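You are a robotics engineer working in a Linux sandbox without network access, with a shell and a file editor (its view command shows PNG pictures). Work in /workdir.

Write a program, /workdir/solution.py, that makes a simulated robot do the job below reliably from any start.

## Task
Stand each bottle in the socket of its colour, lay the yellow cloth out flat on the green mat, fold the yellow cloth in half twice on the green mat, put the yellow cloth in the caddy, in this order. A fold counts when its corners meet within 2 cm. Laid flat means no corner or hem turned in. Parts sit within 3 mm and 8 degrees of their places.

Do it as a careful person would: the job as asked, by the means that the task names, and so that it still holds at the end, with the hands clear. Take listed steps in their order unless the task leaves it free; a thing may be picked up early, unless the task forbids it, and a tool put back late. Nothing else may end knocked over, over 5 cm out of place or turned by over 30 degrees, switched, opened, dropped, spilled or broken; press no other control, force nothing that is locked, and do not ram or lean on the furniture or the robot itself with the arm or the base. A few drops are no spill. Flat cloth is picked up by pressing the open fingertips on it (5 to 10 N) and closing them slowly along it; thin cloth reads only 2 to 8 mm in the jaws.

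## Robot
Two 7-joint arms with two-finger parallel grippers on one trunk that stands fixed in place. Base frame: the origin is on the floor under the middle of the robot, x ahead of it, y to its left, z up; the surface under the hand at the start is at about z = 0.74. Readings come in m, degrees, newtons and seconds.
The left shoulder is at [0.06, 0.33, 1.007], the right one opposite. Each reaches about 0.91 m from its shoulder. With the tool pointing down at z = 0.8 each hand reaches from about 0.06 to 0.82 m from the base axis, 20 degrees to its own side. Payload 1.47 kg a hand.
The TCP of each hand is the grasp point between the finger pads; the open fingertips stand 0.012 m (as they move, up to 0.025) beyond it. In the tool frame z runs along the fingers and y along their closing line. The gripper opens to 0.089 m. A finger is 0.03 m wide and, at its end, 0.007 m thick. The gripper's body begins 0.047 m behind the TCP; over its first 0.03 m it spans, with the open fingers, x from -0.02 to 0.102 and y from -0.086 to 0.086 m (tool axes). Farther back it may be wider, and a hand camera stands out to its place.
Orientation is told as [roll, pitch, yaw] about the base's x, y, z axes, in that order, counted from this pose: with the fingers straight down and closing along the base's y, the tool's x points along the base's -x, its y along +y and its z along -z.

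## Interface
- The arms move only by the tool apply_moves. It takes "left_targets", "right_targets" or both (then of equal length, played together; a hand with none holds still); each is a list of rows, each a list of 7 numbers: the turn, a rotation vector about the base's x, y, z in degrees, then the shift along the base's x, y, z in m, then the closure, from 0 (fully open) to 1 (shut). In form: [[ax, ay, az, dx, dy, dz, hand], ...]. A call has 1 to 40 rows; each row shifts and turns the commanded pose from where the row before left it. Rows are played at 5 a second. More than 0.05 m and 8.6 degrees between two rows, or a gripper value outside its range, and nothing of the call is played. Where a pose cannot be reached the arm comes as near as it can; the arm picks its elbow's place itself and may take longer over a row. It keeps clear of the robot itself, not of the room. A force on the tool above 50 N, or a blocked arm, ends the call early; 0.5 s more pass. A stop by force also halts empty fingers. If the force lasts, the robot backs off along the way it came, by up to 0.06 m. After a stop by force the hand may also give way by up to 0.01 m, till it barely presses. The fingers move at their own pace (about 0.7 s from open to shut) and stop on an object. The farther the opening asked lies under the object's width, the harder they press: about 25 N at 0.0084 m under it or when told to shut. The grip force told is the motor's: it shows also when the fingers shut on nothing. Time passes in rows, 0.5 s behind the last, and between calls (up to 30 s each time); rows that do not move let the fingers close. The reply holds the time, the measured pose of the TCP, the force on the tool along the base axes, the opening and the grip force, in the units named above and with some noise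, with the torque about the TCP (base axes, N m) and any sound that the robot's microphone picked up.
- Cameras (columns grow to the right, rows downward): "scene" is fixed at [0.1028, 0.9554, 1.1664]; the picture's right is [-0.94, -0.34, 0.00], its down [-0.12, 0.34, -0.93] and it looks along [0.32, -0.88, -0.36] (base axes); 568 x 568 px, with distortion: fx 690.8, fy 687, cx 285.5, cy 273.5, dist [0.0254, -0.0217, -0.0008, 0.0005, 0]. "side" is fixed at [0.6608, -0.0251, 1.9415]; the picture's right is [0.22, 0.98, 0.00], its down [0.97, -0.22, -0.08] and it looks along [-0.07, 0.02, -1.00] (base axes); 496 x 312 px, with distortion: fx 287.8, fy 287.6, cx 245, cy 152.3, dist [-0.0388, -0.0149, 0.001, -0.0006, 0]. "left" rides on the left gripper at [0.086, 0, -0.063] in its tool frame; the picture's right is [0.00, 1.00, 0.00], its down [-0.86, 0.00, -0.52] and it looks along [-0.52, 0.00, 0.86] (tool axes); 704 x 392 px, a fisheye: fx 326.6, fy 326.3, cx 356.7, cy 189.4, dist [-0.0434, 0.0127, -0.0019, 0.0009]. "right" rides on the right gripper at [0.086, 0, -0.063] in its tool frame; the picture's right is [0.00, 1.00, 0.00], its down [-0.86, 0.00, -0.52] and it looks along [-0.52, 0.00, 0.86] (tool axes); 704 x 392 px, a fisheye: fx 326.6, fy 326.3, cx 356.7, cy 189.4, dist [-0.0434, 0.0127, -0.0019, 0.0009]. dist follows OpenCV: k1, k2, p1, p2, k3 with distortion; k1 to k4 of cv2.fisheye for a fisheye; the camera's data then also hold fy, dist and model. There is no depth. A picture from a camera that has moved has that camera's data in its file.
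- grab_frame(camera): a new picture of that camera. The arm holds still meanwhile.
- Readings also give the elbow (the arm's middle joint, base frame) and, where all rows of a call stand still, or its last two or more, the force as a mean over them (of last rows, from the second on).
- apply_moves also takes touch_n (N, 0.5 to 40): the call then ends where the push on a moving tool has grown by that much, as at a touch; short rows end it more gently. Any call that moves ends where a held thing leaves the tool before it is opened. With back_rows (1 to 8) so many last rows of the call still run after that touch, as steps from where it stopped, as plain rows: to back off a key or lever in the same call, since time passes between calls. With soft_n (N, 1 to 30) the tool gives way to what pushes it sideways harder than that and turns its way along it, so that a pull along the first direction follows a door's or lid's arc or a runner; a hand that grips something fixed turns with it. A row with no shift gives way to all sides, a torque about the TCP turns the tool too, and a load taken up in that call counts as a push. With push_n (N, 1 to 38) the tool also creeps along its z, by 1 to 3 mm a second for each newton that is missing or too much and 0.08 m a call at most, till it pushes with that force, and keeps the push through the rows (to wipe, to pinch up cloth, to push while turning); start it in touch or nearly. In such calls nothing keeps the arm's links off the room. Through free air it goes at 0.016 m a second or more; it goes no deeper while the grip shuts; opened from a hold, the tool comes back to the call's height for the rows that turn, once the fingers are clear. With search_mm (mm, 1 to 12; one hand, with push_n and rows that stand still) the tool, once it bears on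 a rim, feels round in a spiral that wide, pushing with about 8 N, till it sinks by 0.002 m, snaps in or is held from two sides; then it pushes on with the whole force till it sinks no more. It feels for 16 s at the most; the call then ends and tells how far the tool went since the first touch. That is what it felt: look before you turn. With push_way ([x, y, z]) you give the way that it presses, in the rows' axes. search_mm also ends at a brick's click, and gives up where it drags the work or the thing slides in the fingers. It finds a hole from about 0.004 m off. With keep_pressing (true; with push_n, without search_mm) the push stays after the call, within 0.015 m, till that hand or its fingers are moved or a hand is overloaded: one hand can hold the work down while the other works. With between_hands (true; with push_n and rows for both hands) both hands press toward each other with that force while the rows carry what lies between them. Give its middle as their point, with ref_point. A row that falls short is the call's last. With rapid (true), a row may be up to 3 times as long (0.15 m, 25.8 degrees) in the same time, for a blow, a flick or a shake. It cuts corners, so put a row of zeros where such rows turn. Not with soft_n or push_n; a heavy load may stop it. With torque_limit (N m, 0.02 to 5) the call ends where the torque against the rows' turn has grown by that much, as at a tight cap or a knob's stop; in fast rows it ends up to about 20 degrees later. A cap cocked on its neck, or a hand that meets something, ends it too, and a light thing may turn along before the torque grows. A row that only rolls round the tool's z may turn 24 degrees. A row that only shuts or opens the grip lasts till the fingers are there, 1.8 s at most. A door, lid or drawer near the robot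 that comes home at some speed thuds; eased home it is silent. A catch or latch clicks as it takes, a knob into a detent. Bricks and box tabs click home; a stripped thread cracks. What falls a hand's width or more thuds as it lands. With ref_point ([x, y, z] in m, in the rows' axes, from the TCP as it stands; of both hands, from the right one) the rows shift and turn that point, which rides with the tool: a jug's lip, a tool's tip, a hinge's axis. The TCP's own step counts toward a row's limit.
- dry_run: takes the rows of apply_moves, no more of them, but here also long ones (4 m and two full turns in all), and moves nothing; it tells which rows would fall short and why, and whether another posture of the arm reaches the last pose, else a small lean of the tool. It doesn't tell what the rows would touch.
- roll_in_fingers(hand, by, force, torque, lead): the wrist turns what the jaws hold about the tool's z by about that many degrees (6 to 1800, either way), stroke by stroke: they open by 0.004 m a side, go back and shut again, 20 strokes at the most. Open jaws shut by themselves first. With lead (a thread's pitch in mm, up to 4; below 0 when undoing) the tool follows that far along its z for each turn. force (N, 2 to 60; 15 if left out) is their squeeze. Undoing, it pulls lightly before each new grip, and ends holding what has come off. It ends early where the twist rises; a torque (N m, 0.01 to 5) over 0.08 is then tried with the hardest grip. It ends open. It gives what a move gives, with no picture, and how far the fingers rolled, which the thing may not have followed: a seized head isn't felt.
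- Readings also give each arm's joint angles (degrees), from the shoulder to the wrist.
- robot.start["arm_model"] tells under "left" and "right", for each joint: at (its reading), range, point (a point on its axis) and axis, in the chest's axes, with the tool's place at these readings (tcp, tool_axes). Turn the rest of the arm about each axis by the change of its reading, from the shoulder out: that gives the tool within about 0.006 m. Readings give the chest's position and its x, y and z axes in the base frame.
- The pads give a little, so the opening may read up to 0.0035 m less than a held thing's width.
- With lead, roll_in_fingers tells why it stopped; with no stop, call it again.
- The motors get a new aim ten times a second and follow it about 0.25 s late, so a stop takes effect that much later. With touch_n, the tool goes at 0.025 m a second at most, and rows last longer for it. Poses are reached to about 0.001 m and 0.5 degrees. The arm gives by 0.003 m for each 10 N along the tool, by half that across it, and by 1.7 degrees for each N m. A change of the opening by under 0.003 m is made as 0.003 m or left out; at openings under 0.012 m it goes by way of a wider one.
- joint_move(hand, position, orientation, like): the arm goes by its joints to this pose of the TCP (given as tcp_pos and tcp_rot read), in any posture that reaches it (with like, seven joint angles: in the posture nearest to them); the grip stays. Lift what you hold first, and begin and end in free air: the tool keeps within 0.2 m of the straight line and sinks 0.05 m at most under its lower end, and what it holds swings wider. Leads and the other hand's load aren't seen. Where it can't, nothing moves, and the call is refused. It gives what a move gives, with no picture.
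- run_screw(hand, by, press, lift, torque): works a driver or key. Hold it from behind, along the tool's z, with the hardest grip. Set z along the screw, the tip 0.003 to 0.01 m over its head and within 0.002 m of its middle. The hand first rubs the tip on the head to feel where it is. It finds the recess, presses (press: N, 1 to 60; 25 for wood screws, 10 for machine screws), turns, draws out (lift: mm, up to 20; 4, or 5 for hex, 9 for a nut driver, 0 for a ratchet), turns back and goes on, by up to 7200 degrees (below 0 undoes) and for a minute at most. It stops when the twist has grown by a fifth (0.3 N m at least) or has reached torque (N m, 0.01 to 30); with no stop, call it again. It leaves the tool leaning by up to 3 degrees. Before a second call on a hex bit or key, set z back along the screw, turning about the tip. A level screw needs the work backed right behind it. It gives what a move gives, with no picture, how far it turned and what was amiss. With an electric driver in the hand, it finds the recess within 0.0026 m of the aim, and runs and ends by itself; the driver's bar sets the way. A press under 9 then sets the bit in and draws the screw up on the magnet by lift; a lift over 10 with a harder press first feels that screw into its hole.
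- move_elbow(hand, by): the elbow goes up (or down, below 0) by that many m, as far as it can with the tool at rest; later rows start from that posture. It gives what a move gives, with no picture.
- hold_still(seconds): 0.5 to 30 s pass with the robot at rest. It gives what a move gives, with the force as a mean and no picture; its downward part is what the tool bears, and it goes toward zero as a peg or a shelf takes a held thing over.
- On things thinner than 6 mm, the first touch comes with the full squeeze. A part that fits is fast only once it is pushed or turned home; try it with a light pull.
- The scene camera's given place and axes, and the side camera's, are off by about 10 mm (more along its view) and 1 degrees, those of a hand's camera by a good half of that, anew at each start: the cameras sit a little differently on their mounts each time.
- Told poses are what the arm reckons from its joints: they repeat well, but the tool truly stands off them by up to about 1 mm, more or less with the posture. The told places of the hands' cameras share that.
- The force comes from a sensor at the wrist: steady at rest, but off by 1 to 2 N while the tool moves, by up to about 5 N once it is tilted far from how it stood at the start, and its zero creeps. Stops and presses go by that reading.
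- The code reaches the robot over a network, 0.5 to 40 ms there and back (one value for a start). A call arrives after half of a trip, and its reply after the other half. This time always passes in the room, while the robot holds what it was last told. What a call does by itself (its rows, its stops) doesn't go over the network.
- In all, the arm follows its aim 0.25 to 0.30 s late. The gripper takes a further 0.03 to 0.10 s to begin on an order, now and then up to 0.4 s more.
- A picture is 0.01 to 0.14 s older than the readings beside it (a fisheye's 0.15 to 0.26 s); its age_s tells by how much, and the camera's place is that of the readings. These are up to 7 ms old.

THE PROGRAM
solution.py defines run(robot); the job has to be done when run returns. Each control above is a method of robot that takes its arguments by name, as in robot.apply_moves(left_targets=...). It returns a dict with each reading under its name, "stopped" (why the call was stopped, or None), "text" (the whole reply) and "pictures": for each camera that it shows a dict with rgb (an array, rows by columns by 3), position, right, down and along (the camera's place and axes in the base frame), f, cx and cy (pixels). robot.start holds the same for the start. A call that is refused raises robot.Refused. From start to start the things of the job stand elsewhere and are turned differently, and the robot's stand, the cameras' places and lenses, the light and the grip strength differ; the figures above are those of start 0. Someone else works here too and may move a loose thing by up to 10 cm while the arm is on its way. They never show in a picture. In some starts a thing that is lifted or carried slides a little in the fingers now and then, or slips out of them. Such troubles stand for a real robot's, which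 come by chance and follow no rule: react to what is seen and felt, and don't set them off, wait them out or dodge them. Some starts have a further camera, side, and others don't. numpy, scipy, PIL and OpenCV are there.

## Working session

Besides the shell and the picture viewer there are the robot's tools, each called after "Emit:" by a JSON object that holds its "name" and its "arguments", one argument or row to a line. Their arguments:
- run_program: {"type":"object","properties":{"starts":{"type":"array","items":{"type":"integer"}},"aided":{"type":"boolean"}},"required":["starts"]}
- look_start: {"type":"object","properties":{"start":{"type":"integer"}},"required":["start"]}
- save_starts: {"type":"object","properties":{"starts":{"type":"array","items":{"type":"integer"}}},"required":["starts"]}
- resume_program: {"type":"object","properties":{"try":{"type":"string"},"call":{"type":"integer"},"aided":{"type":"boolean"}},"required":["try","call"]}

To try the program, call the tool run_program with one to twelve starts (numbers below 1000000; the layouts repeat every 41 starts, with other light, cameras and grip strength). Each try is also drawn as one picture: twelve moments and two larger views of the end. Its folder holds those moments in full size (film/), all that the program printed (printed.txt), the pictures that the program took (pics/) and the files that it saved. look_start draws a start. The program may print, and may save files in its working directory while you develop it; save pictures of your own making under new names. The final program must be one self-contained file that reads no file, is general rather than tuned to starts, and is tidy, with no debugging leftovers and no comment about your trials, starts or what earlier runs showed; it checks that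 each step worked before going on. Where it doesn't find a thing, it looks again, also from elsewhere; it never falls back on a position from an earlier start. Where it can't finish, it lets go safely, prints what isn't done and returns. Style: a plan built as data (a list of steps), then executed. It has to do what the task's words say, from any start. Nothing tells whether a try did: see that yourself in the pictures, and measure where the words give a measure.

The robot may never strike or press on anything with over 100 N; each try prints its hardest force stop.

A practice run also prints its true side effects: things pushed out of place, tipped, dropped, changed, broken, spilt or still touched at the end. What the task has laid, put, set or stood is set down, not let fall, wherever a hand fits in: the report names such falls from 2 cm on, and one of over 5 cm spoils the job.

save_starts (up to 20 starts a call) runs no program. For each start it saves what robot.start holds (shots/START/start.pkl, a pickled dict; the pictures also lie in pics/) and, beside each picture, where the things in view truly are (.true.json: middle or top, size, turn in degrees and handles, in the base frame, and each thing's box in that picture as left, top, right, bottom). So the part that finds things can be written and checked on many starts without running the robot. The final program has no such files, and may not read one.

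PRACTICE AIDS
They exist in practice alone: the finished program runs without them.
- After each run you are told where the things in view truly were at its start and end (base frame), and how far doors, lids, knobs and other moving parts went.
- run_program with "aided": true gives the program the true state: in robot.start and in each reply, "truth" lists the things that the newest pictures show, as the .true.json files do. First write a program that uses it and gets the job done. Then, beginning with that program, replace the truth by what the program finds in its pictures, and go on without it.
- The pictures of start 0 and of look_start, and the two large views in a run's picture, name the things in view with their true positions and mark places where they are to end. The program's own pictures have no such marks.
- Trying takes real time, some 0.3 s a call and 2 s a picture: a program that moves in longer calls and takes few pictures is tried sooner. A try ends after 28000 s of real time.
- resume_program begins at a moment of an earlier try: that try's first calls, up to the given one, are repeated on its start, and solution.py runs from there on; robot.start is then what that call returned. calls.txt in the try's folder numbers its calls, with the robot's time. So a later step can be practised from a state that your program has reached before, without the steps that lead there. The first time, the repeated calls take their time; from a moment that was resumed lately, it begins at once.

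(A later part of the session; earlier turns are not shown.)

```bash
cd /workdir/dev; cat src/10_core.py
```

```text
"""Stand the bottles in their sockets, spread the cloth, fold it twice and put it in the caddy."""
from collections import Counter
from contextlib import suppress
from dataclasses import dataclass, field, replace
from itertools import permutations
from typing import Callable

import cv2
import numpy as np
from scipy import ndimage
from scipy.optimize import least_squares
from scipy.spatial.transform import Rotation

TABLE = 0.74
UP = np.array([0.0, 0.0, 1.0])
HANDS = ("left", "right")
SIDE = {"left": 1, "right": -1}
OTHER = {"left": "right", "right": "left"}
SHOULDER = {"left": np.array([0.06, 0.33, 1.007]), "right": np.array([0.06, -0.33, 1.007])}
ELBOW_IN = {"left": 0.42, "right": 0.17}    # how far to its side each elbow stays, unless the hand reaches across
ELBOW_OUT = {"left": 0.6, "right": 0.40}    # and how far it may swing
ELBOW_LOW = 1.02                            # with the elbow that high the forearm clears the bottles
JOINT_MARGINS = (30, 6, 45, 6, 6, 6, 6)     # how far from its ends each joint is kept
HOVER = 0.145                               # fingertips that high clear every bottle
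OPEN = 0.089
TIP = 0.025                                 # from the TCP to the tips of the shut fingers
FINGERS_DOWN = np.diag([-1.0, 1.0, -1.0])


class Trouble(Exception):
    """A step did not come out as it should."""


# ---------------------------------------------------------------- geometry

def vec(*values):
    return np.array(values, float)


def norm(v):
    return np.linalg.norm(v, axis=-1)


def unit(v):
    v = np.asarray(v, float)
    return v / np.maximum(norm(v), 1e-12)[..., None]


def heading(degrees):
    a = np.radians(degrees)
    return np.stack([np.cos(a), np.sin(a)], axis=-1)


def bearing(v):
    return float(np.degrees(np.arctan2(v[1], v[0])))


def across(v):
    """The level vector a quarter turn to the left of v."""
    return np.stack([-v[..., 1], v[..., 0]], axis=-1)


def turned(points, degrees):
    c, s = heading(degrees)
    return np.asarray(points, float) @ np.array([[c, s], [-s, c]])


def at(xy, height=0.0):
    """Points that far above the table."""
    xy = np.asarray(xy, float)[..., :2]
    return np.concatenate([xy, np.zeros(xy.shape[:-1] + (1,)) + TABLE + height], axis=-1)


def wrap(degrees, middle=0.0):
    return (degrees - middle + 180.0) % 360.0 - 180.0 + middle


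def to_segment(points, a, b):
    """Distances of points from the segment a-b."""
    t = np.clip((points - a) @ (b - a) / max((b - a) @ (b - a), 1e-12), 0, 1)
    return norm(points - a - t[..., None] * (b - a))


def tilt(lean):
    """The turn that points downward fingers toward this level way, by its length in degrees."""
    return Rotation.from_rotvec([lean[1], -lean[0], 0.0], degrees=True)


@dataclass
class Pose:
    """Place of the shut fingertips, turn about the vertical, the level way in which the
    fingers lean (its length in degrees) and the opening (None: as it is)."""
    tip: np.ndarray
    yaw: float
    lean: np.ndarray = field(default_factory=lambda: np.zeros(2))
    gap: float = None

    @classmethod
    def of(cls, tip, turn, near_yaw, gap=None):
        """The pose of a hand turned so from fingers down; its yaw is counted near the one given."""
        along = turn.apply(-UP)
        lean = unit(along[:2]) * np.degrees(np.arccos(np.clip(-along[2], -1, 1)))
        return cls(tip, wrap(bearing((tilt(-lean) * turn).apply([1.0, 0.0, 0.0])), near_yaw), lean, gap)

    @property
    def turn(self):
        return tilt(self.lean) * Rotation.from_euler("z", self.yaw, degrees=True)

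    @property
    def axes(self):
        return self.turn.as_matrix() @ FINGERS_DOWN

    @property
    def tcp(self):
        return self.tip - TIP * self.axes[:, 2]

    def shifted(self, by, **changes):
        return replace(self, tip=self.tip + by, **changes)

    def toward(self, other, t):
        return Pose(self.tip + t * (other.tip - self.tip), self.yaw + t * (other.yaw - self.yaw),
                    self.lean + t * (other.lean - self.lean), self.gap + t * (other.gap - self.gap))


def extension(hand, pose):
    """The distance from the shoulder to the wrist at this pose."""
    along = pose.axes[:, 2]
    flange = pose.tcp - 0.247 * along - SHOULDER[hand]
    way = unit(flange) - 0.2 * UP
    return norm(flange - 0.076 * unit(way - along * (way @ along)))


def slack(hand, pose):
    """How much farther the arm could stretch or fold at this pose."""
    length = extension(hand, pose)
    return min(0.632 - length, length - 0.18)


def reachable(hand, pose):
    """The pose with as little lean, away from the shoulder or toward it, added as the arm needs."""
    outward = unit(pose.tip[:2] - SHOULDER[hand][:2]) * np.sign(extension(hand, pose) - 0.4)
    for extra in range(60):
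        leaning = replace(pose, lean=pose.lean + extra * outward)
        if slack(hand, leaning) > 0:
            break
    return leaning


def gripper_boxes(gap):
    """Boxes that hold one half of the gripper, in the tool's axes."""
    half = (gap or 0.0) / 2
    return np.array([((-0.015, half, -0.030), (0.015, half + 0.011, TIP)),
                     ((-0.016, half, -0.047), (0.016, half + 0.030, -0.030)),
                     ((-0.020, 0.0, -0.130), (0.020, half + 0.048, -0.047)),
                     ((-0.038, 0.0, -0.300), (0.038, 0.055, -0.050)),
                     ((0.0, 0.0, -0.130), (0.105, 0.030, -0.047)),
                     ((-0.062, 0.0, -0.130), (0.0, 0.030, -0.083))])


def gripper_points(pose):
    """Points all over the gripper at this pose."""
    shares = np.moveaxis(np.mgrid[0:1:3j, 0:1:2j, 0:1:4j], 0, -1).reshape(-1, 1, 3)
    low, high = np.moveaxis(gripper_boxes(pose.gap), 1, 0)
    points = (low + shares * (high - low)).reshape(-1, 3)
    return pose.tcp + np.vstack([points, points * (1, -1, 1)]) @ pose.axes.T


def clearance(pose, points):
    """The least distance between the gripper at this pose and these points."""
    q = (points - pose.tcp) @ pose.axes
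    q[:, 1] = abs(q[:, 1])
    boxes = gripper_boxes(pose.gap)
    beyond = np.maximum(boxes[:, 0] - q[:, None], q[:, None] - boxes[:, 1])
    return float((norm(beyond.clip(0)) + beyond.max(axis=2).clip(None, 0)).min(initial=1.0))


def easy_yaw(hand, tip):
    """The yaw at which the last joint stands in the middle of its range."""
    return bearing(tip[:2] - SHOULDER[hand][:2]) + 180.0 * SIDE[hand]


def yaw_fits(hand, pose, margin=15.0):
    return abs(pose.yaw - easy_yaw(hand, pose.tip)) < 180.0 - margin


# ---------------------------------------------------------------- cameras

MAT_RGB = vec(104, 120, 97)


def white_balance(rgb):
    """The gains that give the mat, the greenest of the picture's large patches, its usual colour."""
    pixels = cv2.blur(rgb.astype(np.float32), (5, 5))[::3, ::3].reshape(-1, 3)
    pixels = pixels[(pixels.min(axis=1) > 25) & (pixels.max(axis=1) < 245)] / MAT_RGB
    tints = np.log(pixels[:, ::2] / pixels[:, 1:2])
    counts = ndimage.gaussian_filter(np.histogram2d(*tints.T, bins=50, range=[(-0.5, 0.5)] * 2)[0], 1.0)
    greenest = np.argwhere((counts == ndimage.maximum_filter(counts, 5)) & (counts >= 0.25 * counts.max()))[0]
    red, blue = np.median(tints[norm(tints + 0.49 - 0.02 * greenest) < 0.05], axis=0)
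    return np.exp(-vec(red, 0, blue))


class View:
    """A picture with its camera. mount corrects the told camera: a turn and a shift in its axes."""

    def __init__(self, picture, mount, gains):
        self.rgb = np.ascontiguousarray(np.uint8((picture["rgb"] * gains).round().clip(0, 255)))
        u, _, vt = np.linalg.svd(np.array([picture[k] for k in ("right", "down", "along")], float).T)
        self.told_axes, self.told_place = u @ vt, np.array(picture["position"], float)
        self.focus = vec(picture["f"], picture.get("fy", picture["f"]))
        self.centre = vec(picture["cx"], picture["cy"])
        self.dist = np.array(picture["dist"], float)
        self.mount = mount
        hsv = cv2.cvtColor(cv2.GaussianBlur(self.rgb, (0, 0), 0.7).astype(np.float32) / 255, cv2.COLOR_RGB2HSV)
        self.hue, self.sat, self.val = cv2.split(hsv)
        self.mat = (abs(self.hue - 118) < 52) & (self.sat > 0.08) & (self.sat < 0.36) & (self.val > 0.2)
        self.mat_rgb = np.median(self.rgb[self.mat], axis=0) if self.mat.sum() > 2000 else MAT_RGB
        self.mat_level = min(self.mat_rgb.max() / 255, 0.55)
        self.glare = ndimage.maximum_filter(picture["rgb"][..., 0], 3) > 250

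    @property
    def axes(self):
        return self.told_axes @ Rotation.from_rotvec(self.mount[:3]).as_matrix()

    @property
    def place(self):
        return self.told_place + self.told_axes @ self.mount[3:]

    def project(self, points):
        q = (np.asarray(points, float) - self.place) @ self.axes
        r = np.hypot(q[..., 0], q[..., 1]) + 1e-12
        t = np.minimum(np.arctan2(r, q[..., 2]), 1.6)
        stretch = t * (1 + t * t * np.polyval(self.dist[::-1], t * t)) / r
        return q[..., :2] * stretch[..., None] * self.focus + self.centre

    def rays(self, pixels):
        n = (np.asarray(pixels, float) - self.centre) / self.focus
        t = seen = np.maximum(norm(n), 1e-9)
        for _ in range(6):
            t = seen / (1 + t * t * np.polyval(self.dist[::-1], t * t))
        q = np.concatenate([n * (np.sin(t) / seen)[..., None], np.cos(t)[..., None]], axis=-1)
        return q @ self.axes.T

    def hit(self, pixels, height=0.0):
        rays = self.rays(pixels)
        return self.place + rays * ((TABLE + height - self.place[2]) / rays[..., 2])[..., None]

    def inside(self, pixels):
        rows, columns = self.hue.shape
        return ((pixels > 2) & (pixels < (columns - 3, rows - 3))).all(axis=-1) & (norm(pixels - self.centre) < 340)

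    def clear(self, pixels):
        """Which pixels lie inside and are not hidden by the hand's own, nearly shut fingers."""
        below = pixels[..., 1] - self.centre[1] - 20
        wedge = (below > 0) & (abs(pixels[..., 0] - self.centre[0]) < 70 + 0.5 * below + 2 * (below - 110).clip(0))
        return self.inside(pixels) & ~wedge

    def tones(self):
        """How much more red and how much less blue than the mat each pixel is."""
        tone = np.log((cv2.GaussianBlur(self.rgb.astype(np.float32), (0, 0), 0.7) + 4) / (self.mat_rgb + 4))
        return tone[..., 0] - tone[..., 1], tone[..., 1] - tone[..., 2]

    def colour(self, hue):
        """How much each pixel is of that strong hue (None: white), from 0 to 1. Overexposed orange looks yellower."""
        if hue is None:
            grey = self.val * (1 - self.sat)
            around = cv2.morphologyEx(grey, cv2.MORPH_OPEN, np.ones((81, 81), np.uint8))
            bright = np.clip((grey / np.clip(1.8 * around, 0.7 * self.mat_level, self.mat_level) - 0.85) / 0.25, 0, 1)
            return bright * np.clip((0.36 - self.sat) / 0.08, 0, 1) * ~self.mat
        off, width, least = wrap(self.hue - hue), 19, 0.38
        if 15 < hue < 60:
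            off, width, least = off - self.glare * off.clip(0, 12), 11, 0.58 - 0.06 * self.glare
        return np.clip((width - abs(off)) / 4, 0, 1) * np.clip((self.sat - least) / 0.08, 0, 1) * (self.val > 0.1)


def sample(image, pixels):
    """The image at these pixels (any shape of at least two axes); 0 outside."""
    if not pixels.size:
        return np.zeros(pixels.shape[:-1] + image.shape[2:])
    grid = pixels.reshape(-1, pixels.shape[-2], 2).astype(np.float32)
    out = cv2.remap(image.astype(np.float32), grid[..., 0], grid[..., 1], cv2.INTER_LINEAR)
    return out.reshape(pixels.shape[:-1] + image.shape[2:])


class Grid:
    """A level raster over the table: rows along x, columns along y."""

    def __init__(self, low, high, cell):
        self.low, self.cell = np.asarray(low, float), cell
        self.shape = tuple(int(n) for n in np.round((np.asarray(high) - self.low) / cell))
        self.xy = self.low + cell * np.moveaxis(np.indices(self.shape), 0, -1)

    def index(self, xy):
        return (np.asarray(xy)[..., :2] - self.low) / self.cell

    def read(self, image, xy, outside=0.0):
        index = np.moveaxis(self.index(xy), -1, 0)
        values = ndimage.map_coordinates(image.astype(float), index.reshape(2, -1), order=1, cval=outside)
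        return values.reshape(index.shape[1:])

    def ring_mean(self, image, inner, outer):
        n = int(outer / self.cell) + 1
        r = self.cell * np.hypot(*np.mgrid[-n:n + 1, -n:n + 1])
        kernel = ((r >= inner) & (r <= outer)).astype(np.float32)
        return cv2.filter2D(image.astype(np.float32), -1, kernel / kernel.sum())

    def peak(self, image):
        index = np.unravel_index(np.argmax(image), self.shape)
        return self.xy[index].copy(), float(image[index])


# ---------------------------------------------------------------- arms

class Chain:
    """An arm's joints, to foresee which postures a way of the hand leads through."""

    def __init__(self, hand, model, chest):
        self.hand = hand
        self.zero, self.range = np.array(model["at"]), np.array(model["range"])
        self.points, self.lines = np.array(model["point"]) + chest, unit(model["axis"])
        self.tcp, self.axes = np.array(model["tcp"]) + chest, np.array(model["tool_axes"]).T

    def solve(self, angles):
        """The TCP, the tool's axes, the Jacobian, and the places of the elbow and of its housing."""
        turn, shift, points, lines = np.eye(3), np.zeros(3), [], []
        for point, line, angle in zip(self.points, self.lines, np.radians(angles - self.zero)):
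            points.append(turn @ point + shift)
            lines.append(turn @ line)
            turn = turn @ cv2.Rodrigues(line * angle)[0]
            shift = points[-1] - turn @ point
        tcp = turn @ self.tcp + shift
        jacobian = np.hstack([np.cross(lines, tcp - np.array(points)), lines]).T
        return tcp, turn @ self.axes, jacobian, np.array([points[3], points[3] - 0.095 * lines[3]])

    def track(self, angles, tcp, axes):
        for _ in range(2):
            here, turn, jacobian, _ = self.solve(angles)
            miss = np.append(tcp - here, cv2.Rodrigues(axes @ turn.T)[0])
            angles = angles + np.degrees(jacobian.T @ np.linalg.solve(jacobian @ jacobian.T + 1e-5 * np.eye(6), miss))
        return angles

    def swivels(self, start, stray):
        """Other postures for the same pose of the tool, that the joints reach with the tool sinking little and straying that far at most."""
        tcp, axes = self.solve(start)[:2]
        mirrored = self.track(wrap(start * vec(1, -1, 1, 1, 1, 1, 1) + vec(180, 0, 180, 0, 0, 0, 0)), tcp, axes)
        ends = [(angles, sign * np.linalg.svd(self.solve(angles)[2])[2][-1]) for angles in (start, mirrored) for sign in (1, -1)]
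        for _ in range(24):
            for k, (angles, way) in enumerate(ends):
                free = np.linalg.svd(self.solve(angles)[2])[2][-1]
                way = free * np.sign(free @ way)
                ends[k] = angles, _ = self.track(angles + 12 * way, tcp, axes), way
                strays = np.array([self.solve(start + t * (angles - start))[0] - tcp for t in (0.25, 0.5, 0.75)])
                if norm(strays).max() < stray and -strays[:, 2].min() < max(tcp[2] - TIP - TABLE - HOVER, 0.008):
                    yield angles

    def strains(self, angles, path):
        """For each pose: above 0 where a joint comes to its end, or the elbow too far in, out or down."""
        side = SIDE[self.hand]
        for pose in path:
            angles = self.track(angles, pose.tcp, pose.axes)
            beyond = (np.maximum(angles - self.range[:, 1], self.range[:, 0] - angles) + JOINT_MARGINS).max()
            elbow = self.solve(angles)[3]
            inward = min(ELBOW_IN[self.hand], 0.2 + (0.5 if side > 0 else -0.4) * pose.tcp[1]) - side * elbow[0, 1]
            outward = (side * elbow[:, 1]).max() - ELBOW_OUT[self.hand]
            yield max(outward, 0.3 * inward, ELBOW_LOW - elbow[:, 2].min(), 0.001 * beyond)

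    def rate(self, angles, path):
        """For how many poses of the path the arm stays unstrained, and how much it has to spare just after them."""
        worst = np.maximum.accumulate(list(self.strains(angles, path)))
        count = int((worst <= 0).sum() * (worst[:3].max() <= 0))
        return count, -worst[min(count + 2, len(path) - 1)]

    def best_posture(self, angles, path, stray):
        """The posture from which the arm gets farthest along the path unstrained (None: this one)."""
        best, rating = None, self.rate(angles, path)
        if rating[0] < len(path):
            rating = (rating[0], rating[1] + 0.005)
            for other in self.swivels(angles, stray):
                rating, best = max((rating, best), (self.rate(other, path), other), key=lambda option: option[0])
                if rating > (len(path), 0.015):
                    break
        return best


def between(start, goal, count):
    goal = replace(goal, gap=start.gap) if goal.gap is None else goal
    return [start.toward(goal, k / count) for k in range(1, count + 1)]


def rows_needed(start, goal, step, turn):
    swing = np.hypot(goal.yaw - start.yaw, norm(goal.lean - start.lean))
    return max(1, int(np.ceil(max(norm(goal.tip - start.tip) / step, swing / turn))))


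class Arms:
    """Moves the hands through poses and takes their pictures."""

    def __init__(self, robot):
        self.robot, self.reply = robot, robot.start
        self.asked_gap = {h: 0.0 if self.reply[h + "_finger_force"] > 2 else min(self.gap(h), OPEN) for h in HANDS}
        self.mount, self.gains = {h: np.zeros(6) for h in HANDS}, {}
        self.chain = {h: Chain(h, robot.start["arm_model"][h], robot.start["chest position"]) for h in HANDS}

    def angles(self, hand):
        return np.array(self.reply[hand + "_joint angles"])

    def gap(self, hand):
        return self.reply[hand + "_finger_gap"]

    def holds(self, hand):
        return self.asked_gap[hand] == 0 and self.gap(hand) > 0.0005

    def pose(self, hand):
        turn = Rotation.from_euler("xyz", self.reply[hand + "_tcp_rot"], degrees=True)
        tip = np.array(self.reply[hand + "_tcp_pos"]) + TIP * turn.apply(-UP)
        return Pose.of(tip, turn, easy_yaw(hand, tip) + SIDE[hand] * self.angles(hand)[6], self.asked_gap[hand])

    @property
    def touched(self):
        return "as was asked" in self.reply["text"]

    @property
    def lost(self):
        return "left the tool" in self.reply["text"]

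    def play(self, rows, **options):
        """Plays rows (turn, shift, opening) for each hand, until they end or are stopped."""
        count = len(next(iter(rows.values())))
        for first in range(0, count, 40):
            part = {h: r[first:first + 40] for h, r in rows.items()}
            targets = {h + "_targets": [[*map(float, row[:6]), float(np.clip(1 - row[6] / OPEN, 0, 1))] for row in r]
                       for h, r in part.items()}
            self.reply = self.robot.apply_moves(**targets, **options)
            self.asked_gap.update({h: r[-1][6] for h, r in part.items()})
            if self.reply["stopped"]:
                if not (self.touched or self.lost or "search_mm" in options):
                    raise Trouble(self.reply["stopped"])
                return
            if "would meet" in self.reply["text"] or "out of reach" in self.reply["text"]:
                raise Trouble("an arm fell short of its way")

    def paths(self, ways, step, turn):
        """The poses, row by row and all hands in step, from where the hands are through their ways."""
        ways = {h: w if isinstance(w, list) else [w] for h, w in ways.items()}
        paths = {h: [self.pose(h)] for h in ways}
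        for goals in zip(*ways.values()):
            count = max(rows_needed(paths[h][-1], goal, step, turn) for h, goal in zip(ways, goals))
            for h, goal in zip(ways, goals):
                paths[h] += between(paths[h][-1], goal, count)
        return paths

    def follow(self, paths, rest=0, **options):
        rows = {h: [[*Rotation.from_matrix(b.axes @ a.axes.T).as_rotvec(degrees=True), *(b.tcp - a.tcp), b.gap]
                    for a, b in zip(path, path[1:])] for h, path in paths.items()}
        self.play({h: r + [[0] * 6 + [r[-1][6]]] * rest for h, r in rows.items()}, **options)

    def go(self, ways, step=0.04, turn=7.5, **options):
        """Takes each hand through its poses, and rests for so many rows."""
        self.follow(self.paths(ways, step, turn), **options)

    def meets(self, hand, pose, force, step=0.005):
        """Goes to the pose, feeling for things in the way. A touch counts when a second try confirms it."""
        for _ in range(2):
            self.go({hand: pose}, step=step, touch_n=force)
            if not self.touched:
                return False
        return True

    def tuck(self, hand, way, stray=0.09):
        """In free air: swings the elbow to where it stays tucked in along that way. Tells for how many rows it may go on."""
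        chain, path = self.chain[hand], self.paths({hand: way}, 0.05, 12)[hand][1:]
        posture = chain.best_posture(self.angles(hand), path, stray)
        if posture is not None:
            with suppress(self.robot.Refused):
                self.reply = self.robot.joint_move(hand=hand, position=self.reply[hand + "_tcp_pos"],
                                                   orientation=self.reply[hand + "_tcp_rot"], like=posture.tolist())
        worst = np.maximum.accumulate(list(chain.strains(self.angles(hand), path)))
        return int(max((worst <= 0).sum(), (worst[:3] < 0.02).sum(), 1))

    def travel(self, ways, rest=0):
        """go, for empty hands in free air: in as many legs as it takes to keep the elbows tucked in."""
        paths = self.paths(ways, 0.04, 7.5)
        while len(next(iter(paths.values()))) > 1:
            count = min(self.tuck(hand, path[1:]) for hand, path in paths.items())
            last = count + 1 >= len(next(iter(paths.values())))
            self.follow({h: path[:count + 1] for h, path in paths.items()}, rest=rest * last)
            paths = {h: path[count:] for h, path in paths.items()}

    def set_gap(self, hands, gap, rest=0):
        self.play({h: [[0] * 6 + [gap]] * (1 + rest) for h in hands})

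    def look(self, hand):
        picture = self.robot.grab_frame(camera=hand)["pictures"][hand]
        if hand not in self.gains:
            self.gains[hand] = white_balance(picture["rgb"])
        return View(picture, self.mount[hand], self.gains[hand])

    def viewpoint(self, hand, xy, height, yaw, lean=22.0, gap=OPEN):
        """A pose, the fingers that high, from which the hand's camera looks at xy."""
        pose = Pose(at(xy, height), yaw, -lean * heading(yaw), gap)
        for _ in range(3):
            leaning = reachable(hand, pose)
            camera = leaning.tcp + leaning.axes @ vec(0.086, 0, -0.063)
            along = leaning.axes @ vec(-0.45, 0, 0.89)
            miss = np.asarray(xy) - (camera + along * (TABLE - camera[2]) / along[2])[:2]
            pose = pose.shifted(np.append(0.7 * miss, 0))
        return reachable(hand, pose)
```

```bash
cd /workdir/dev; cat src/25_cloth.py src/50_spread.py
```

```text
# ---------------------------------------------------------------- seeing the mat and the cloth

CLOTH = 0.31                                # the length of the cloth's hems
MAT = vec(0.54, 0.75)


def largest(mask):
    labels, count = ndimage.label(mask)
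    return labels == 1 + np.argmax(np.bincount(labels.ravel(), minlength=2)[1:]) if count else mask


def find_mat(views):
    """The mat's near right and far left corners, by its near and left edges, or None."""
    grid = Grid((0.1, -0.5), (1.0, 0.7), 0.003)
    seen = np.zeros(grid.shape, bool)
    for view in views:
        red, yellow = view.tones()
        pixels = view.project(at(grid.xy))
        seen |= (sample(np.hypot(red, yellow) < 0.09, pixels) > 0.5) & view.inside(pixels)
    xy = grid.xy[largest(ndimage.binary_opening(seen, iterations=3))]
    if len(xy) * grid.cell ** 2 < 0.08:
        return None
    near_right = vec(np.percentile(xy[:, 0], 0.5) - 0.002, np.percentile(xy[:, 1], 99.5) + 0.002 - MAT[1])
    return near_right, near_right + MAT


def yellow_share(view, xy, radius):
    """How much of the mat round xy shows yellow."""
    spots = xy + radius * np.linspace(0.2, 1, 5)[:, None, None] * heading(np.arange(0, 360, 30))
    return float((sample(view.tones()[1], view.project(at(spots))) > 0.4).mean())


def fit_line(points):
    """A point on the best line through these points, its direction from first to last, and the largest miss."""
    middle = points.mean(axis=0)
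    way = np.linalg.svd(points - middle, full_matrices=False)[2][0]
    way = way * np.sign(way @ (points[-1] - points[0]) or 1)
    return middle, way, float(abs((points - middle) @ across(way)).max())


def crossing(first, second):
    (a, u, _), (b, v, _) = first, second
    return a + u * ((b - a) @ across(v)) / (u @ across(v) or 1e-9)


@dataclass
class Corner:
    """A point of the cloth's outline that may be one of its own corners."""
    place: np.ndarray
    inward: np.ndarray
    angle: float
    index: int                              # along the outline
    promise: float


class Cloth:
    """The cloth's footprint: the spots that the nearest view shows yellow, where the others roughly agree.
    jersey holds spots of the red one that lies on the mat too."""
    STEP = 0.002

    def __init__(self, views, mat, height=0.002):
        self.views = views
        self.grid = grid = Grid((0.1, -0.35), (0.95, 0.8), 0.0015)
        on_mat = ((grid.xy > mat[0] + 0.008) & (grid.xy < mat[1] - 0.008)).all(axis=-1)
        nearest, mask, agreed = np.full(grid.shape, 9.0), np.zeros(grid.shape, bool), np.ones(grid.shape, bool)
        jersey = np.zeros(grid.shape, bool)
        for view in views:
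            pixels = view.project(at(grid.xy, height))
            red, yellow, light = (sample(image, pixels) for image in (*view.tones(), view.val))
            own = (yellow > 0.40) | ndimage.binary_erosion(on_mat & (red > 0.18) & (yellow > 0.08))
            own &= (red > 0.02) & (red < 0.34 + 0.17 * yellow) & (light > 0.1)
            distance = np.where(view.clear(pixels), norm(grid.xy - view.place[:2]), 9.0)
            mask = np.where(distance < nearest, own, mask)
            jersey = np.where(distance < nearest, on_mat & (red > 0.75) & (yellow < 0.5), jersey)
            agreed &= ndimage.binary_dilation(own | (distance > 0.5), iterations=4)
            nearest = np.minimum(nearest, distance)
        unseen = nearest > 1
        self.jersey = grid.xy[::5, ::5][largest(ndimage.binary_opening(jersey, iterations=2))[::5, ::5]]
        self.mask = ndimage.binary_fill_holes(largest(ndimage.binary_opening(mask & agreed)))
        self.area = self.mask.sum() * grid.cell ** 2
        self.found = self.area > 0.06 * CLOTH ** 2
        if self.found:
            self.whole = not (ndimage.binary_dilation(self.mask, iterations=2) & unseen).any()
            self.middle = grid.xy[self.mask].mean(axis=0)
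            self.outline = self.trace()
            back, ahead = (unit(np.roll(self.outline, k, axis=0) - self.outline) for k in (10, -10))
            self.angles = np.degrees(np.arctan2((across(ahead) * back).sum(axis=1), (ahead * back).sum(axis=1))) % 360

    def trace(self):
        """The outline in even steps, counterclockwise."""
        contour = max(cv2.findContours(np.uint8(self.mask), cv2.RETR_EXTERNAL, cv2.CHAIN_APPROX_NONE)[0], key=len)
        points = self.grid.low + self.grid.cell * contour[:, 0, ::-1]
        points = points if cv2.contourArea(np.float32(points), True) > 0 else points[::-1]
        points = ndimage.gaussian_filter1d(points, 0.8, axis=0, mode="wrap")
        points = np.vstack([points, points[:1]])
        run = np.append(0, np.cumsum(norm(np.diff(points, axis=0))))
        steps = np.arange(0, run[-1] - self.STEP / 2, self.STEP)
        return np.column_stack([np.interp(steps, run, points[:, k]) for k in (0, 1)])

    def stretch(self, index, start, end):
        """The outline between two distances from one of its points."""
        count = round(abs(end - start) / self.STEP) + 1
        return self.outline[(index + np.round(np.linspace(start, end, count) / self.STEP).astype(int)) % len(self.outline)]

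    def covers(self, xy):
        return self.grid.read(self.mask, xy) > 0.5

    def corners(self):
        """The outline's sharp, outward turns, counterclockwise."""
        angle, found = self.angles, []
        for index in np.flatnonzero((angle == ndimage.minimum_filter1d(angle, 21, mode="wrap")) & (angle < 140)):
            sides = [fit_line(self.stretch(index, 0.006 * sign, 0.04 * sign)) for sign in (1, -1)]
            opening = (bearing(sides[1][1]) - bearing(sides[0][1])) % 360
            blunt = norm(crossing(*sides) - self.outline[index]) * np.sin(np.radians(min(opening, 90) / 2))
            doubt = (max(opening - 95, 0) / 20 + max(80 - opening, 0) / 60 + min(blunt / 0.004, 2)
                     + min(max(side[2] for side in sides) / 0.004, 1))
            found.append(Corner(self.outline[index], heading(bearing(sides[0][1]) + opening / 2), opening, index, 3 - doubt))
        return found

    def hem_promise(self, first, second):
        """How much the outline from one corner on to another looks like one hem."""
        angles = np.roll(self.angles, -first.index)[:(second.index - first.index) % len(self.angles)]
        length, span = len(angles) * self.STEP, norm(second.place - first.place)
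        kinks = (abs(angles[10:-10] - 175) - 15).clip(0).sum() / 10
        return 8 * min(span, CLOTH) - 30 * max(span - CLOTH - 0.015, 0) - 15 * max(length - CLOTH - 0.02, 0) - kinks / 30

    def box(self):
        """The corners, counterclockwise, of the four straight sides that fit the outline."""
        corners = cv2.boxPoints(cv2.minAreaRect(np.float32(self.outline * 1000))).astype(float) / 1000
        corners = corners if cv2.contourArea(np.float32(corners), True) > 0 else corners[::-1]
        for reach in (0.03, 0.012):
            lines = []
            for a, b in zip(corners, np.roll(corners, -1, axis=0)):
                along, aside = (self.outline - a) @ unit(b - a), (self.outline - a) @ across(unit(b - a))
                near = np.flatnonzero((abs(along / norm(b - a) - 0.5) < 0.38) & (abs(aside) < reach))
                lines.append(fit_line(self.outline[near[np.argsort(along[near])]] if len(near) > 15 else np.array([a, b])))
            corners = np.array([crossing(lines[k - 1], lines[k]) for k in range(4)])
        return corners

    def length_way(self):
        box = self.box()
        return unit(max(box - np.roll(box, 1, axis=0), key=norm))

    def flaw(self):
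        """How far the outline is off its box at the worst."""
        box = self.box()
        rim = np.vstack([np.linspace(a, b, 100, endpoint=False) for a, b in zip(box, np.roll(box, -1, axis=0))])
        apart = norm(rim[:, None] - self.outline)
        return max(apart.min(axis=0).max(), apart.min(axis=1).max())

    def corner_flaws(self):
        """The corners of its box, each with how far the cloth stays off it."""
        return [(corner, norm(self.outline - corner).min()) for corner in self.box()]

    def creases(self):
        """The area of the narrow shadows well inside the folded cloth, which pleats and stray edges cast."""
        grid = Grid(self.middle - 0.125, self.middle + 0.125, 0.001)
        depth, shade = ndimage.distance_transform_edt(self.covers(grid.xy)), 0
        for view in self.views:
            light = np.log(sample(view.rgb[..., 0], view.project(at(grid.xy, 0.006))) + 4)
            wide, fine = (ndimage.gaussian_filter(light * (depth > 3), blur)
                          / ndimage.gaussian_filter(1e-6 + (depth > 3), blur) for blur in (5, 1.3))
            shade = shade + (wide - fine) / len(self.views)
        return ((shade > 0.03) & (depth > 13)).sum() * grid.cell ** 2

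    def sides(self):
        """The lengths of its box's sides, the shortest first."""
        box = self.box()
        return np.sort(norm(box - np.roll(box, 1, axis=0)))

    def fits(self, width, length, under, over, flaw):
        """Whether it is a rectangle of that size, within these bounds."""
        beyond = self.sides() - (width, width, length, length)
        return self.whole and ((-under < beyond) & (beyond < over)).all() and self.flaw() < flaw


# ---------------------------------------------------------------- handling the cloth

CORNER_GAP, CORNER_DEPTH = 0.045, 0.016
HANG = 0.35                                 # fingertips that high hold a hem with the cloth clear of the table


def obstacles(job):
    """Points on the bottles, along the caddy's rim and on the jersey."""
    corners = caddy_corners(job.caddy)
    rim = np.vstack([np.linspace(a, b, 25) for a, b in zip(corners, np.roll(corners, -1, axis=0))])
    return np.vstack([bottle_points(job.bottles), at(rim, RIM), at(rim, RIM / 2), at(job.jersey, 0.008)])


def lane(job):
    """The y of the middle of the strip of the mat that the cloth is worked on."""
    left, right = job.mat[1][1], caddy_corners(job.caddy)[:, 1].max()
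    return max(left - 0.03 - CLOTH / 2, right + 0.06 + CLOTH / 2)


def pinch_pose(hand, xy, yaw, gap, points):
    """The pose of the open fingertips on the table round xy that leans least, or None."""
    for lean in sorted(range(-36, 37, 4), key=abs):
        pose = Pose(at(xy + heading(yaw) * np.clip(lean / 15, -1, 1) * 0.008, 0.015 * abs(np.sin(np.radians(lean)))),
                    yaw, lean * heading(yaw), gap)
        if slack(hand, pose) > 0.002 and yaw_fits(hand, pose) and clearance(pose, points) > 0.004:
            return pose
    return None


def touch_down(job, poses, force):
    job.arms.go({h: p.shifted(0.003 * UP) for h, p in poses.items()}, step=0.004, touch_n=3)
    job.arms.play({h: [[0] * 6 + [p.gap]] * 3 for h, p in poses.items()}, push_n=force, push_way=[0, 0, -1])


def press(job, poses, force, onward=()):
    """Sets the fingertips on the cloth with that force, the elbows placed for the stations that follow."""
    arms = job.arms
    if None in poses.values():
        raise Trouble("the hands can't get at the cloth")
    arms.travel({h: above(h, p) for h, p in poses.items()})
    for hand, pose in poses.items():
        arms.tuck(hand, [pose, *(station[hand] for station in onward)])
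    arms.go({h: [p.shifted(0.05 * UP), p.shifted(0.014 * UP)] for h, p in poses.items()})
    touch_down(job, poses, force)


def pinch(job, poses, onward=(), toward=np.zeros(2)):
    """Presses the open fingertips on the cloth and closes them slowly along it; the one toward that way stays put."""
    press(job, poses, 7.5, onward)
    gaps = (*np.arange(max(p.gap for p in poses.values()) - 0.004, 0.011, -0.004), 0.0)
    rows = [[0, 0, 0, *(toward * (0.002 if gap else 0.004)), 0, gap] for gap in gaps]
    job.arms.play({h: rows for h in poses}, push_n=7.5, push_way=[0, 0, -1])
    if not all(job.arms.holds(h) for h in poses):
        raise Trouble("the fingers missed the cloth")


def carry(job, stations, **options):
    """Takes the hands that hold the cloth through these stations."""
    hands = list(stations[0])
    job.arms.go({h: [reachable(h, replace(s[h], gap=0.0)) for s in stations] for h in hands}, **options)
    if job.arms.lost or not all(job.arms.holds(h) for h in hands):
        raise Trouble("the cloth slipped from the fingers")


def drape(job, hand):
    """Lifts the cloth clear with one hand and lays it down lengthwise in the lane."""
    pose, near, y = job.arms.pose(hand), job.mat[0][0], lane(job) - 0.08 * (hand == "right")
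    tips = (at(pose.tip, max(pose.tip[2] - TABLE, 0.3)), at((near + 0.06, y), 0.47), at((near + 0.09, y), 0.34),
            at((near + 0.3, y + 0.02), 0.025))
    job.aim, job.laid_by = vec(near + 0.17, y), []
    carry(job, [{hand: Pose(tip, pose.yaw)} for tip in tips], step=0.03)
    job.arms.set_gap([hand], 0.03, rest=1)


# ---------------------------------------------------------------- spreading the cloth

@dataclass
class Grasp:
    """Both hands' poses at two corners of the cloth, and their yaws once it hangs between them."""
    poses: dict
    yaws: dict
    corners: tuple
    worth: float


def corner_poses(hand, corner, turn, points):
    """Ways to pinch a corner that is then to be turned by about so much: (cost, pose, yaw at the end)."""
    for end in (90.0 * SIDE[hand], 270.0 * SIDE[hand]):
        for skew in (0, -15, 15, -30, 30):
            centre = corner.place + CORNER_DEPTH * corner.inward
            pose = pinch_pose(hand, centre, end - turn + skew, CORNER_GAP, points)
            if pose:
                yield abs(skew) / 60 + (norm(pose.lean) / 36) ** 2 + 0.3 * (abs(end) > 180), pose, end


def plan_grasp(job, cloth):
    """The most promising two corners that the hands can pinch, or None. A hem that is turned in stays so unless a long side is taken."""
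    points, corners = obstacles(job), [c for c in cloth.corners() if c.promise > -1]
    turned_in = cloth.area > 0.72 * CLOTH ** 2 and cloth.sides() @ (-1, -1, 1, 1) > 0.036
    shunned, options = across(cloth.length_way()) * turned_in, []
    for first, second in permutations(corners, 2):
        held = [any(norm(corner.place - xy) < 0.07 for xy in job.laid_by) for corner in (first, second)]
        worth = first.promise + second.promise + cloth.hem_promise(first, second) - 4 * all(held)
        worth -= 4 * abs(unit(second.place - first.place) @ shunned)
        options += [(worth, first, second, 1), (worth - 1.0, second, first, -1)]
    best = None
    for worth, right, left, face in sorted(options, key=lambda o: -o[0]):
        swing = wrap(90 - bearing(left.place - right.place))
        if abs(swing) > 115 or (best and worth < best.worth):
            continue
        ways = []
        for hand, corner in zip(HANDS, (left, right)):
            turn = swing + wrap(90 + 90 * face - bearing(corner.inward) - swing, -45 * face * SIDE[hand])
            ways.append(list(corner_poses(hand, corner, turn, points)))
        for (a, p, p_end), (b, q, q_end) in sorted(((x, y) for x in ways[0] for y in ways[1]), key=lambda w: w[0][0] + w[1][0]):
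            if min(clearance(p, gripper_points(q)), clearance(q, gripper_points(p))) > 0.02:
                value = worth - a - b - (swing / 115) ** 2
                if not best or value > best.worth:
                    best = Grasp({"left": p, "right": q}, {"left": p_end, "right": q_end}, (left, right), value)
                break
    return best


def between_hands(yaws, x, y, span, height, turn=0, roll=0, lean=0):
    """Poses for the hands that hold a hem across the table: turned outward, leaning inward and back."""
    return {h: reachable(h, Pose(at((x, y + SIDE[h] * span / 2), height), yaws[h] + SIDE[h] * turn,
                                 vec(-lean, -SIDE[h] * roll), 0.0)) for h in HANDS}


def spread(job, grasp):
    """Lifts the cloth by two corners, draws it taut, and pulls it onto the table over the front edge."""
    arms, near, y = job.arms, job.mat[0][0], lane(job)
    pinch(job, grasp.poses, [between_hands(grasp.yaws, 0.40, y, span, HANG, roll=28) for span in (0.2, 0.38)])
    hem = grasp.poses["left"].tip - grasp.poses["right"].tip
    eased = {h: arms.pose(h).shifted(-0.015 * SIDE[h] * unit(hem)) for h in HANDS}
    carry(job, [{h: p.shifted(lift * UP) for h, p in eased.items()} for lift in (0.02, 0.08)], step=0.03)
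    span = np.clip(norm(hem) - 0.04, 0.19, 0.3)
    carry(job, [between_hands(grasp.yaws, 0.40, y, span, HANG, roll=28)])
    carry(job, [between_hands(grasp.yaws, 0.40, y, 0.44, HANG, roll=28)], step=0.003, touch_n=2)
    span = norm(arms.pose("left").tip - arms.pose("right").tip) - 0.008
    y += max(span - CLOTH, 0) / 3
    depth = CLOTH + 0.042 if span < CLOTH + 0.02 else 0.8 * CLOTH
    job.aim = vec(near + depth - CLOTH / 2, y)
    stations = [(-0.05, HANG - 0.03, 0, 28, 0), (-0.05, min(depth, CLOTH) - 0.10, 0, 28, 0), (0.07, 0.11, 20, 20, 5),
                (depth - 0.10, 0.06, 40, 10, -5), (depth - 0.02, 0.03, 45, 0, -25), (depth - 0.03, 0.014, 45, 0, -30)]
    carry(job, [between_hands(grasp.yaws, near + x, y, span, *rest) for x, *rest in stations], step=0.03)
    job.laid_by = [arms.pose(h).tip[:2] for h in HANDS]
    arms.set_gap(HANDS, 0.04, rest=1)
    arms.go({h: reachable(h, arms.pose(h).shifted(0.06 * UP)) for h in HANDS}, step=0.02)


def shake_out(job, corners, depth, gap):
    """Lifts the cloth by the first of these corners that a hand gets at, else by its middle, and lays it down anew."""
    points = obstacles(job)
    spots = [(c.place + depth * c.inward, bearing(c.inward)) for c in corners]
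    spots += [(job.cloth.middle, way) for way in (0, 45, 90, 135)]
    poses = ((hand, pinch_pose(hand, xy, wrap(way + 90 + flip, 180 * SIDE[hand]), gap, points))
             for xy, way in spots for hand in HANDS for flip in (0, 180))
    hand, pose = next(((h, p) for h, p in poses if p), ("left", None))
    job.rest(OTHER[hand])
    pinch(job, {hand: pose})
    drape(job, hand)


def unfold(job):
    """Takes the top layer alone, by a narrow pinch at the loose corner, so that the folds fall open."""
    job.folded, job.spreads, job.fresh_starts = False, [], job.fresh_starts + 1
    shake_out(job, sorted(job.cloth.corners(), key=lambda c: c.place[0]), 0.028, 0.03)


def draw(job, shift):
    """Presses on the two leading corners and draws the cloth that far, so that the others trail out flat."""
    cloth, box, points = job.cloth, job.cloth.box(), obstacles(job)
    spots = [corner + 0.035 * unit(cloth.middle - corner) for corner in box[np.argsort(-box @ shift)[:2]]]
    spots.sort(key=lambda spot: -spot @ (0.5, 1))
    poses = {}
    for hand, xy in zip(HANDS, spots):
        options = (pinch_pose(hand, xy, (90 + turn) * SIDE[hand], 0.0, points) for turn in (0, 30, -30, 60, 90))
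        poses[hand] = next(filter(None, options), None)
    press(job, poses, 3)
    job.aim = cloth.middle + shift
    job.arms.play({h: [[0, 0, 0, *(shift / 8), 0, 0]] * 8 for h in HANDS}, push_n=3, push_way=[0, 0, -1])


def iron(job, corner, flaw):
    """Holds the cloth down with one fingertip while the other one, as the hand opens, strokes a corner out."""
    arms, inward, points = job.arms, unit(job.cloth.middle - corner), obstacles(job)
    stroke = min(2 * flaw + 0.028, 0.072)
    holding, yaws = corner + (stroke + 0.014) * inward, bearing(inward) + np.arange(-630, 631, 180)
    ends = ((hand, pinch_pose(hand, holding - (0.012 + stroke) / 2 * inward, yaw, 0.012 + stroke, points))
            for hand in HANDS for yaw in sorted(yaws, key=lambda y: abs(y - arms.pose(hand).yaw)))
    hand, end = next(((h, p) for h, p in ends if p), ("left", None))
    job.rest(OTHER[hand])
    job.rise(hand, height=HOVER)
    press(job, {hand: end and end.shifted(np.append(stroke / 2 * inward, 0), gap=0.012)}, 6)
    rows = [[0, 0, 0, *(-0.002 * inward), 0, gap] for gap in np.arange(0.016, end.gap + 0.001, 0.004)]
    arms.play({hand: rows}, push_n=6, push_way=[0, 0, -1])


def flatten(job):
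    """Does what brings the cloth nearer to lying flat."""
    cloth = job.cloth
    if job.folded and cloth.area < 0.7 * CLOTH ** 2:
        return unfold(job)
    nearly_flat = cloth.fits(CLOTH, CLOTH, 0.025, 0.02, 0.045)
    if nearly_flat and not on_mat(job) and job.touch_ups < 5:
        job.touch_ups += 1
        return draw(job, (job.mat[0] + 0.012 - cloth.box().min(axis=0)).clip(0) - (cloth.box().max(axis=0) + 0.012 - job.mat[1]).clip(0))
    if nearly_flat and job.touch_ups < 3:
        job.touch_ups += 1
        flawed = [(corner, flaw) for corner, flaw in cloth.corner_flaws() if flaw > 0.007]
        room = min(cloth.box()[:, 0].min() - job.mat[0][0] - 0.015, 0.045)
        if room > 0.012 and job.touch_ups == 1:
            draw(job, vec(-room, 0))
        else:
            for corner, flaw in flawed:
                iron(job, corner, flaw)
        return
    if cloth.area > 0.93 * CLOTH ** 2:
        job.laid_by = []
    job.touch_ups = job.pulls = 0
    job.spreads.append(cloth.area)
    stuck = len(job.spreads) > 3 and max(job.spreads[-3:]) < min(job.spreads[-4] + 0.03 * CLOTH ** 2, 0.93 * CLOTH ** 2)
    grasp = None if stuck else plan_grasp(job, cloth)
    if grasp:
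        spread(job, grasp)
    else:
        corners = sorted(cloth.corners(), key=lambda c: -c.promise)
        job.spreads += [0.0] * 3
        shake_out(job, corners[len(job.spreads) % max(len(corners), 1):], CORNER_DEPTH, CORNER_GAP)


def on_mat(job):
    box = job.cloth.box()
    return ((box > job.mat[0] - 0.008) & (box < job.mat[1] + 0.008)).all()


def lies_flat(job):
    """The more has been tried, the less is asked of the corners' tips."""
    flaw = 0.008 + 0.001 * job.touch_ups + min(0.001 * len(job.spreads), 0.005)
    return on_mat(job) and job.cloth.fits(CLOTH, CLOTH, 0.010, 0.014, flaw)


def skew(cloth):
    """The ends of the shorter diagonal of the cloth's box, the left one first, and by how much it is shorter."""
    box = cloth.box()
    short, long = sorted((box[[k, k + 2]] for k in (0, 1)), key=lambda ends: norm(ends[0] - ends[1]))
    return short[np.argsort(-short[:, 1])], norm(long[0] - long[1]) - norm(short[0] - short[1])


def pull_square(job):
    """Presses on both ends of the shorter diagonal and draws them apart."""
    (ends, lack), points = skew(job.cloth), obstacles(job)
    way, poses = unit(ends[0] - ends[1]), {}
    for hand, end in zip(HANDS, ends):
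        xy = end - 0.05 * SIDE[hand] * way
        options = (pinch_pose(hand, xy, easy_yaw(hand, xy) + turn, 0.0, points) for turn in (0, 30, -30, 60, -60))
        poses[hand] = next(filter(None, options), None)
    job.pulls += 1
    press(job, poses, 4)
    stroke = (0.7 * lack + 0.009) / 2
    job.arms.play({h: [[0, 0, 0, *(SIDE[h] * way * stroke / 6), 0, 0]] * 6 for h in HANDS}, push_n=4, push_way=[0, 0, -1])


def lies_square(job):
    return lies_flat(job) and skew(job.cloth)[1] < 0.005 + 0.002 * job.pulls
```

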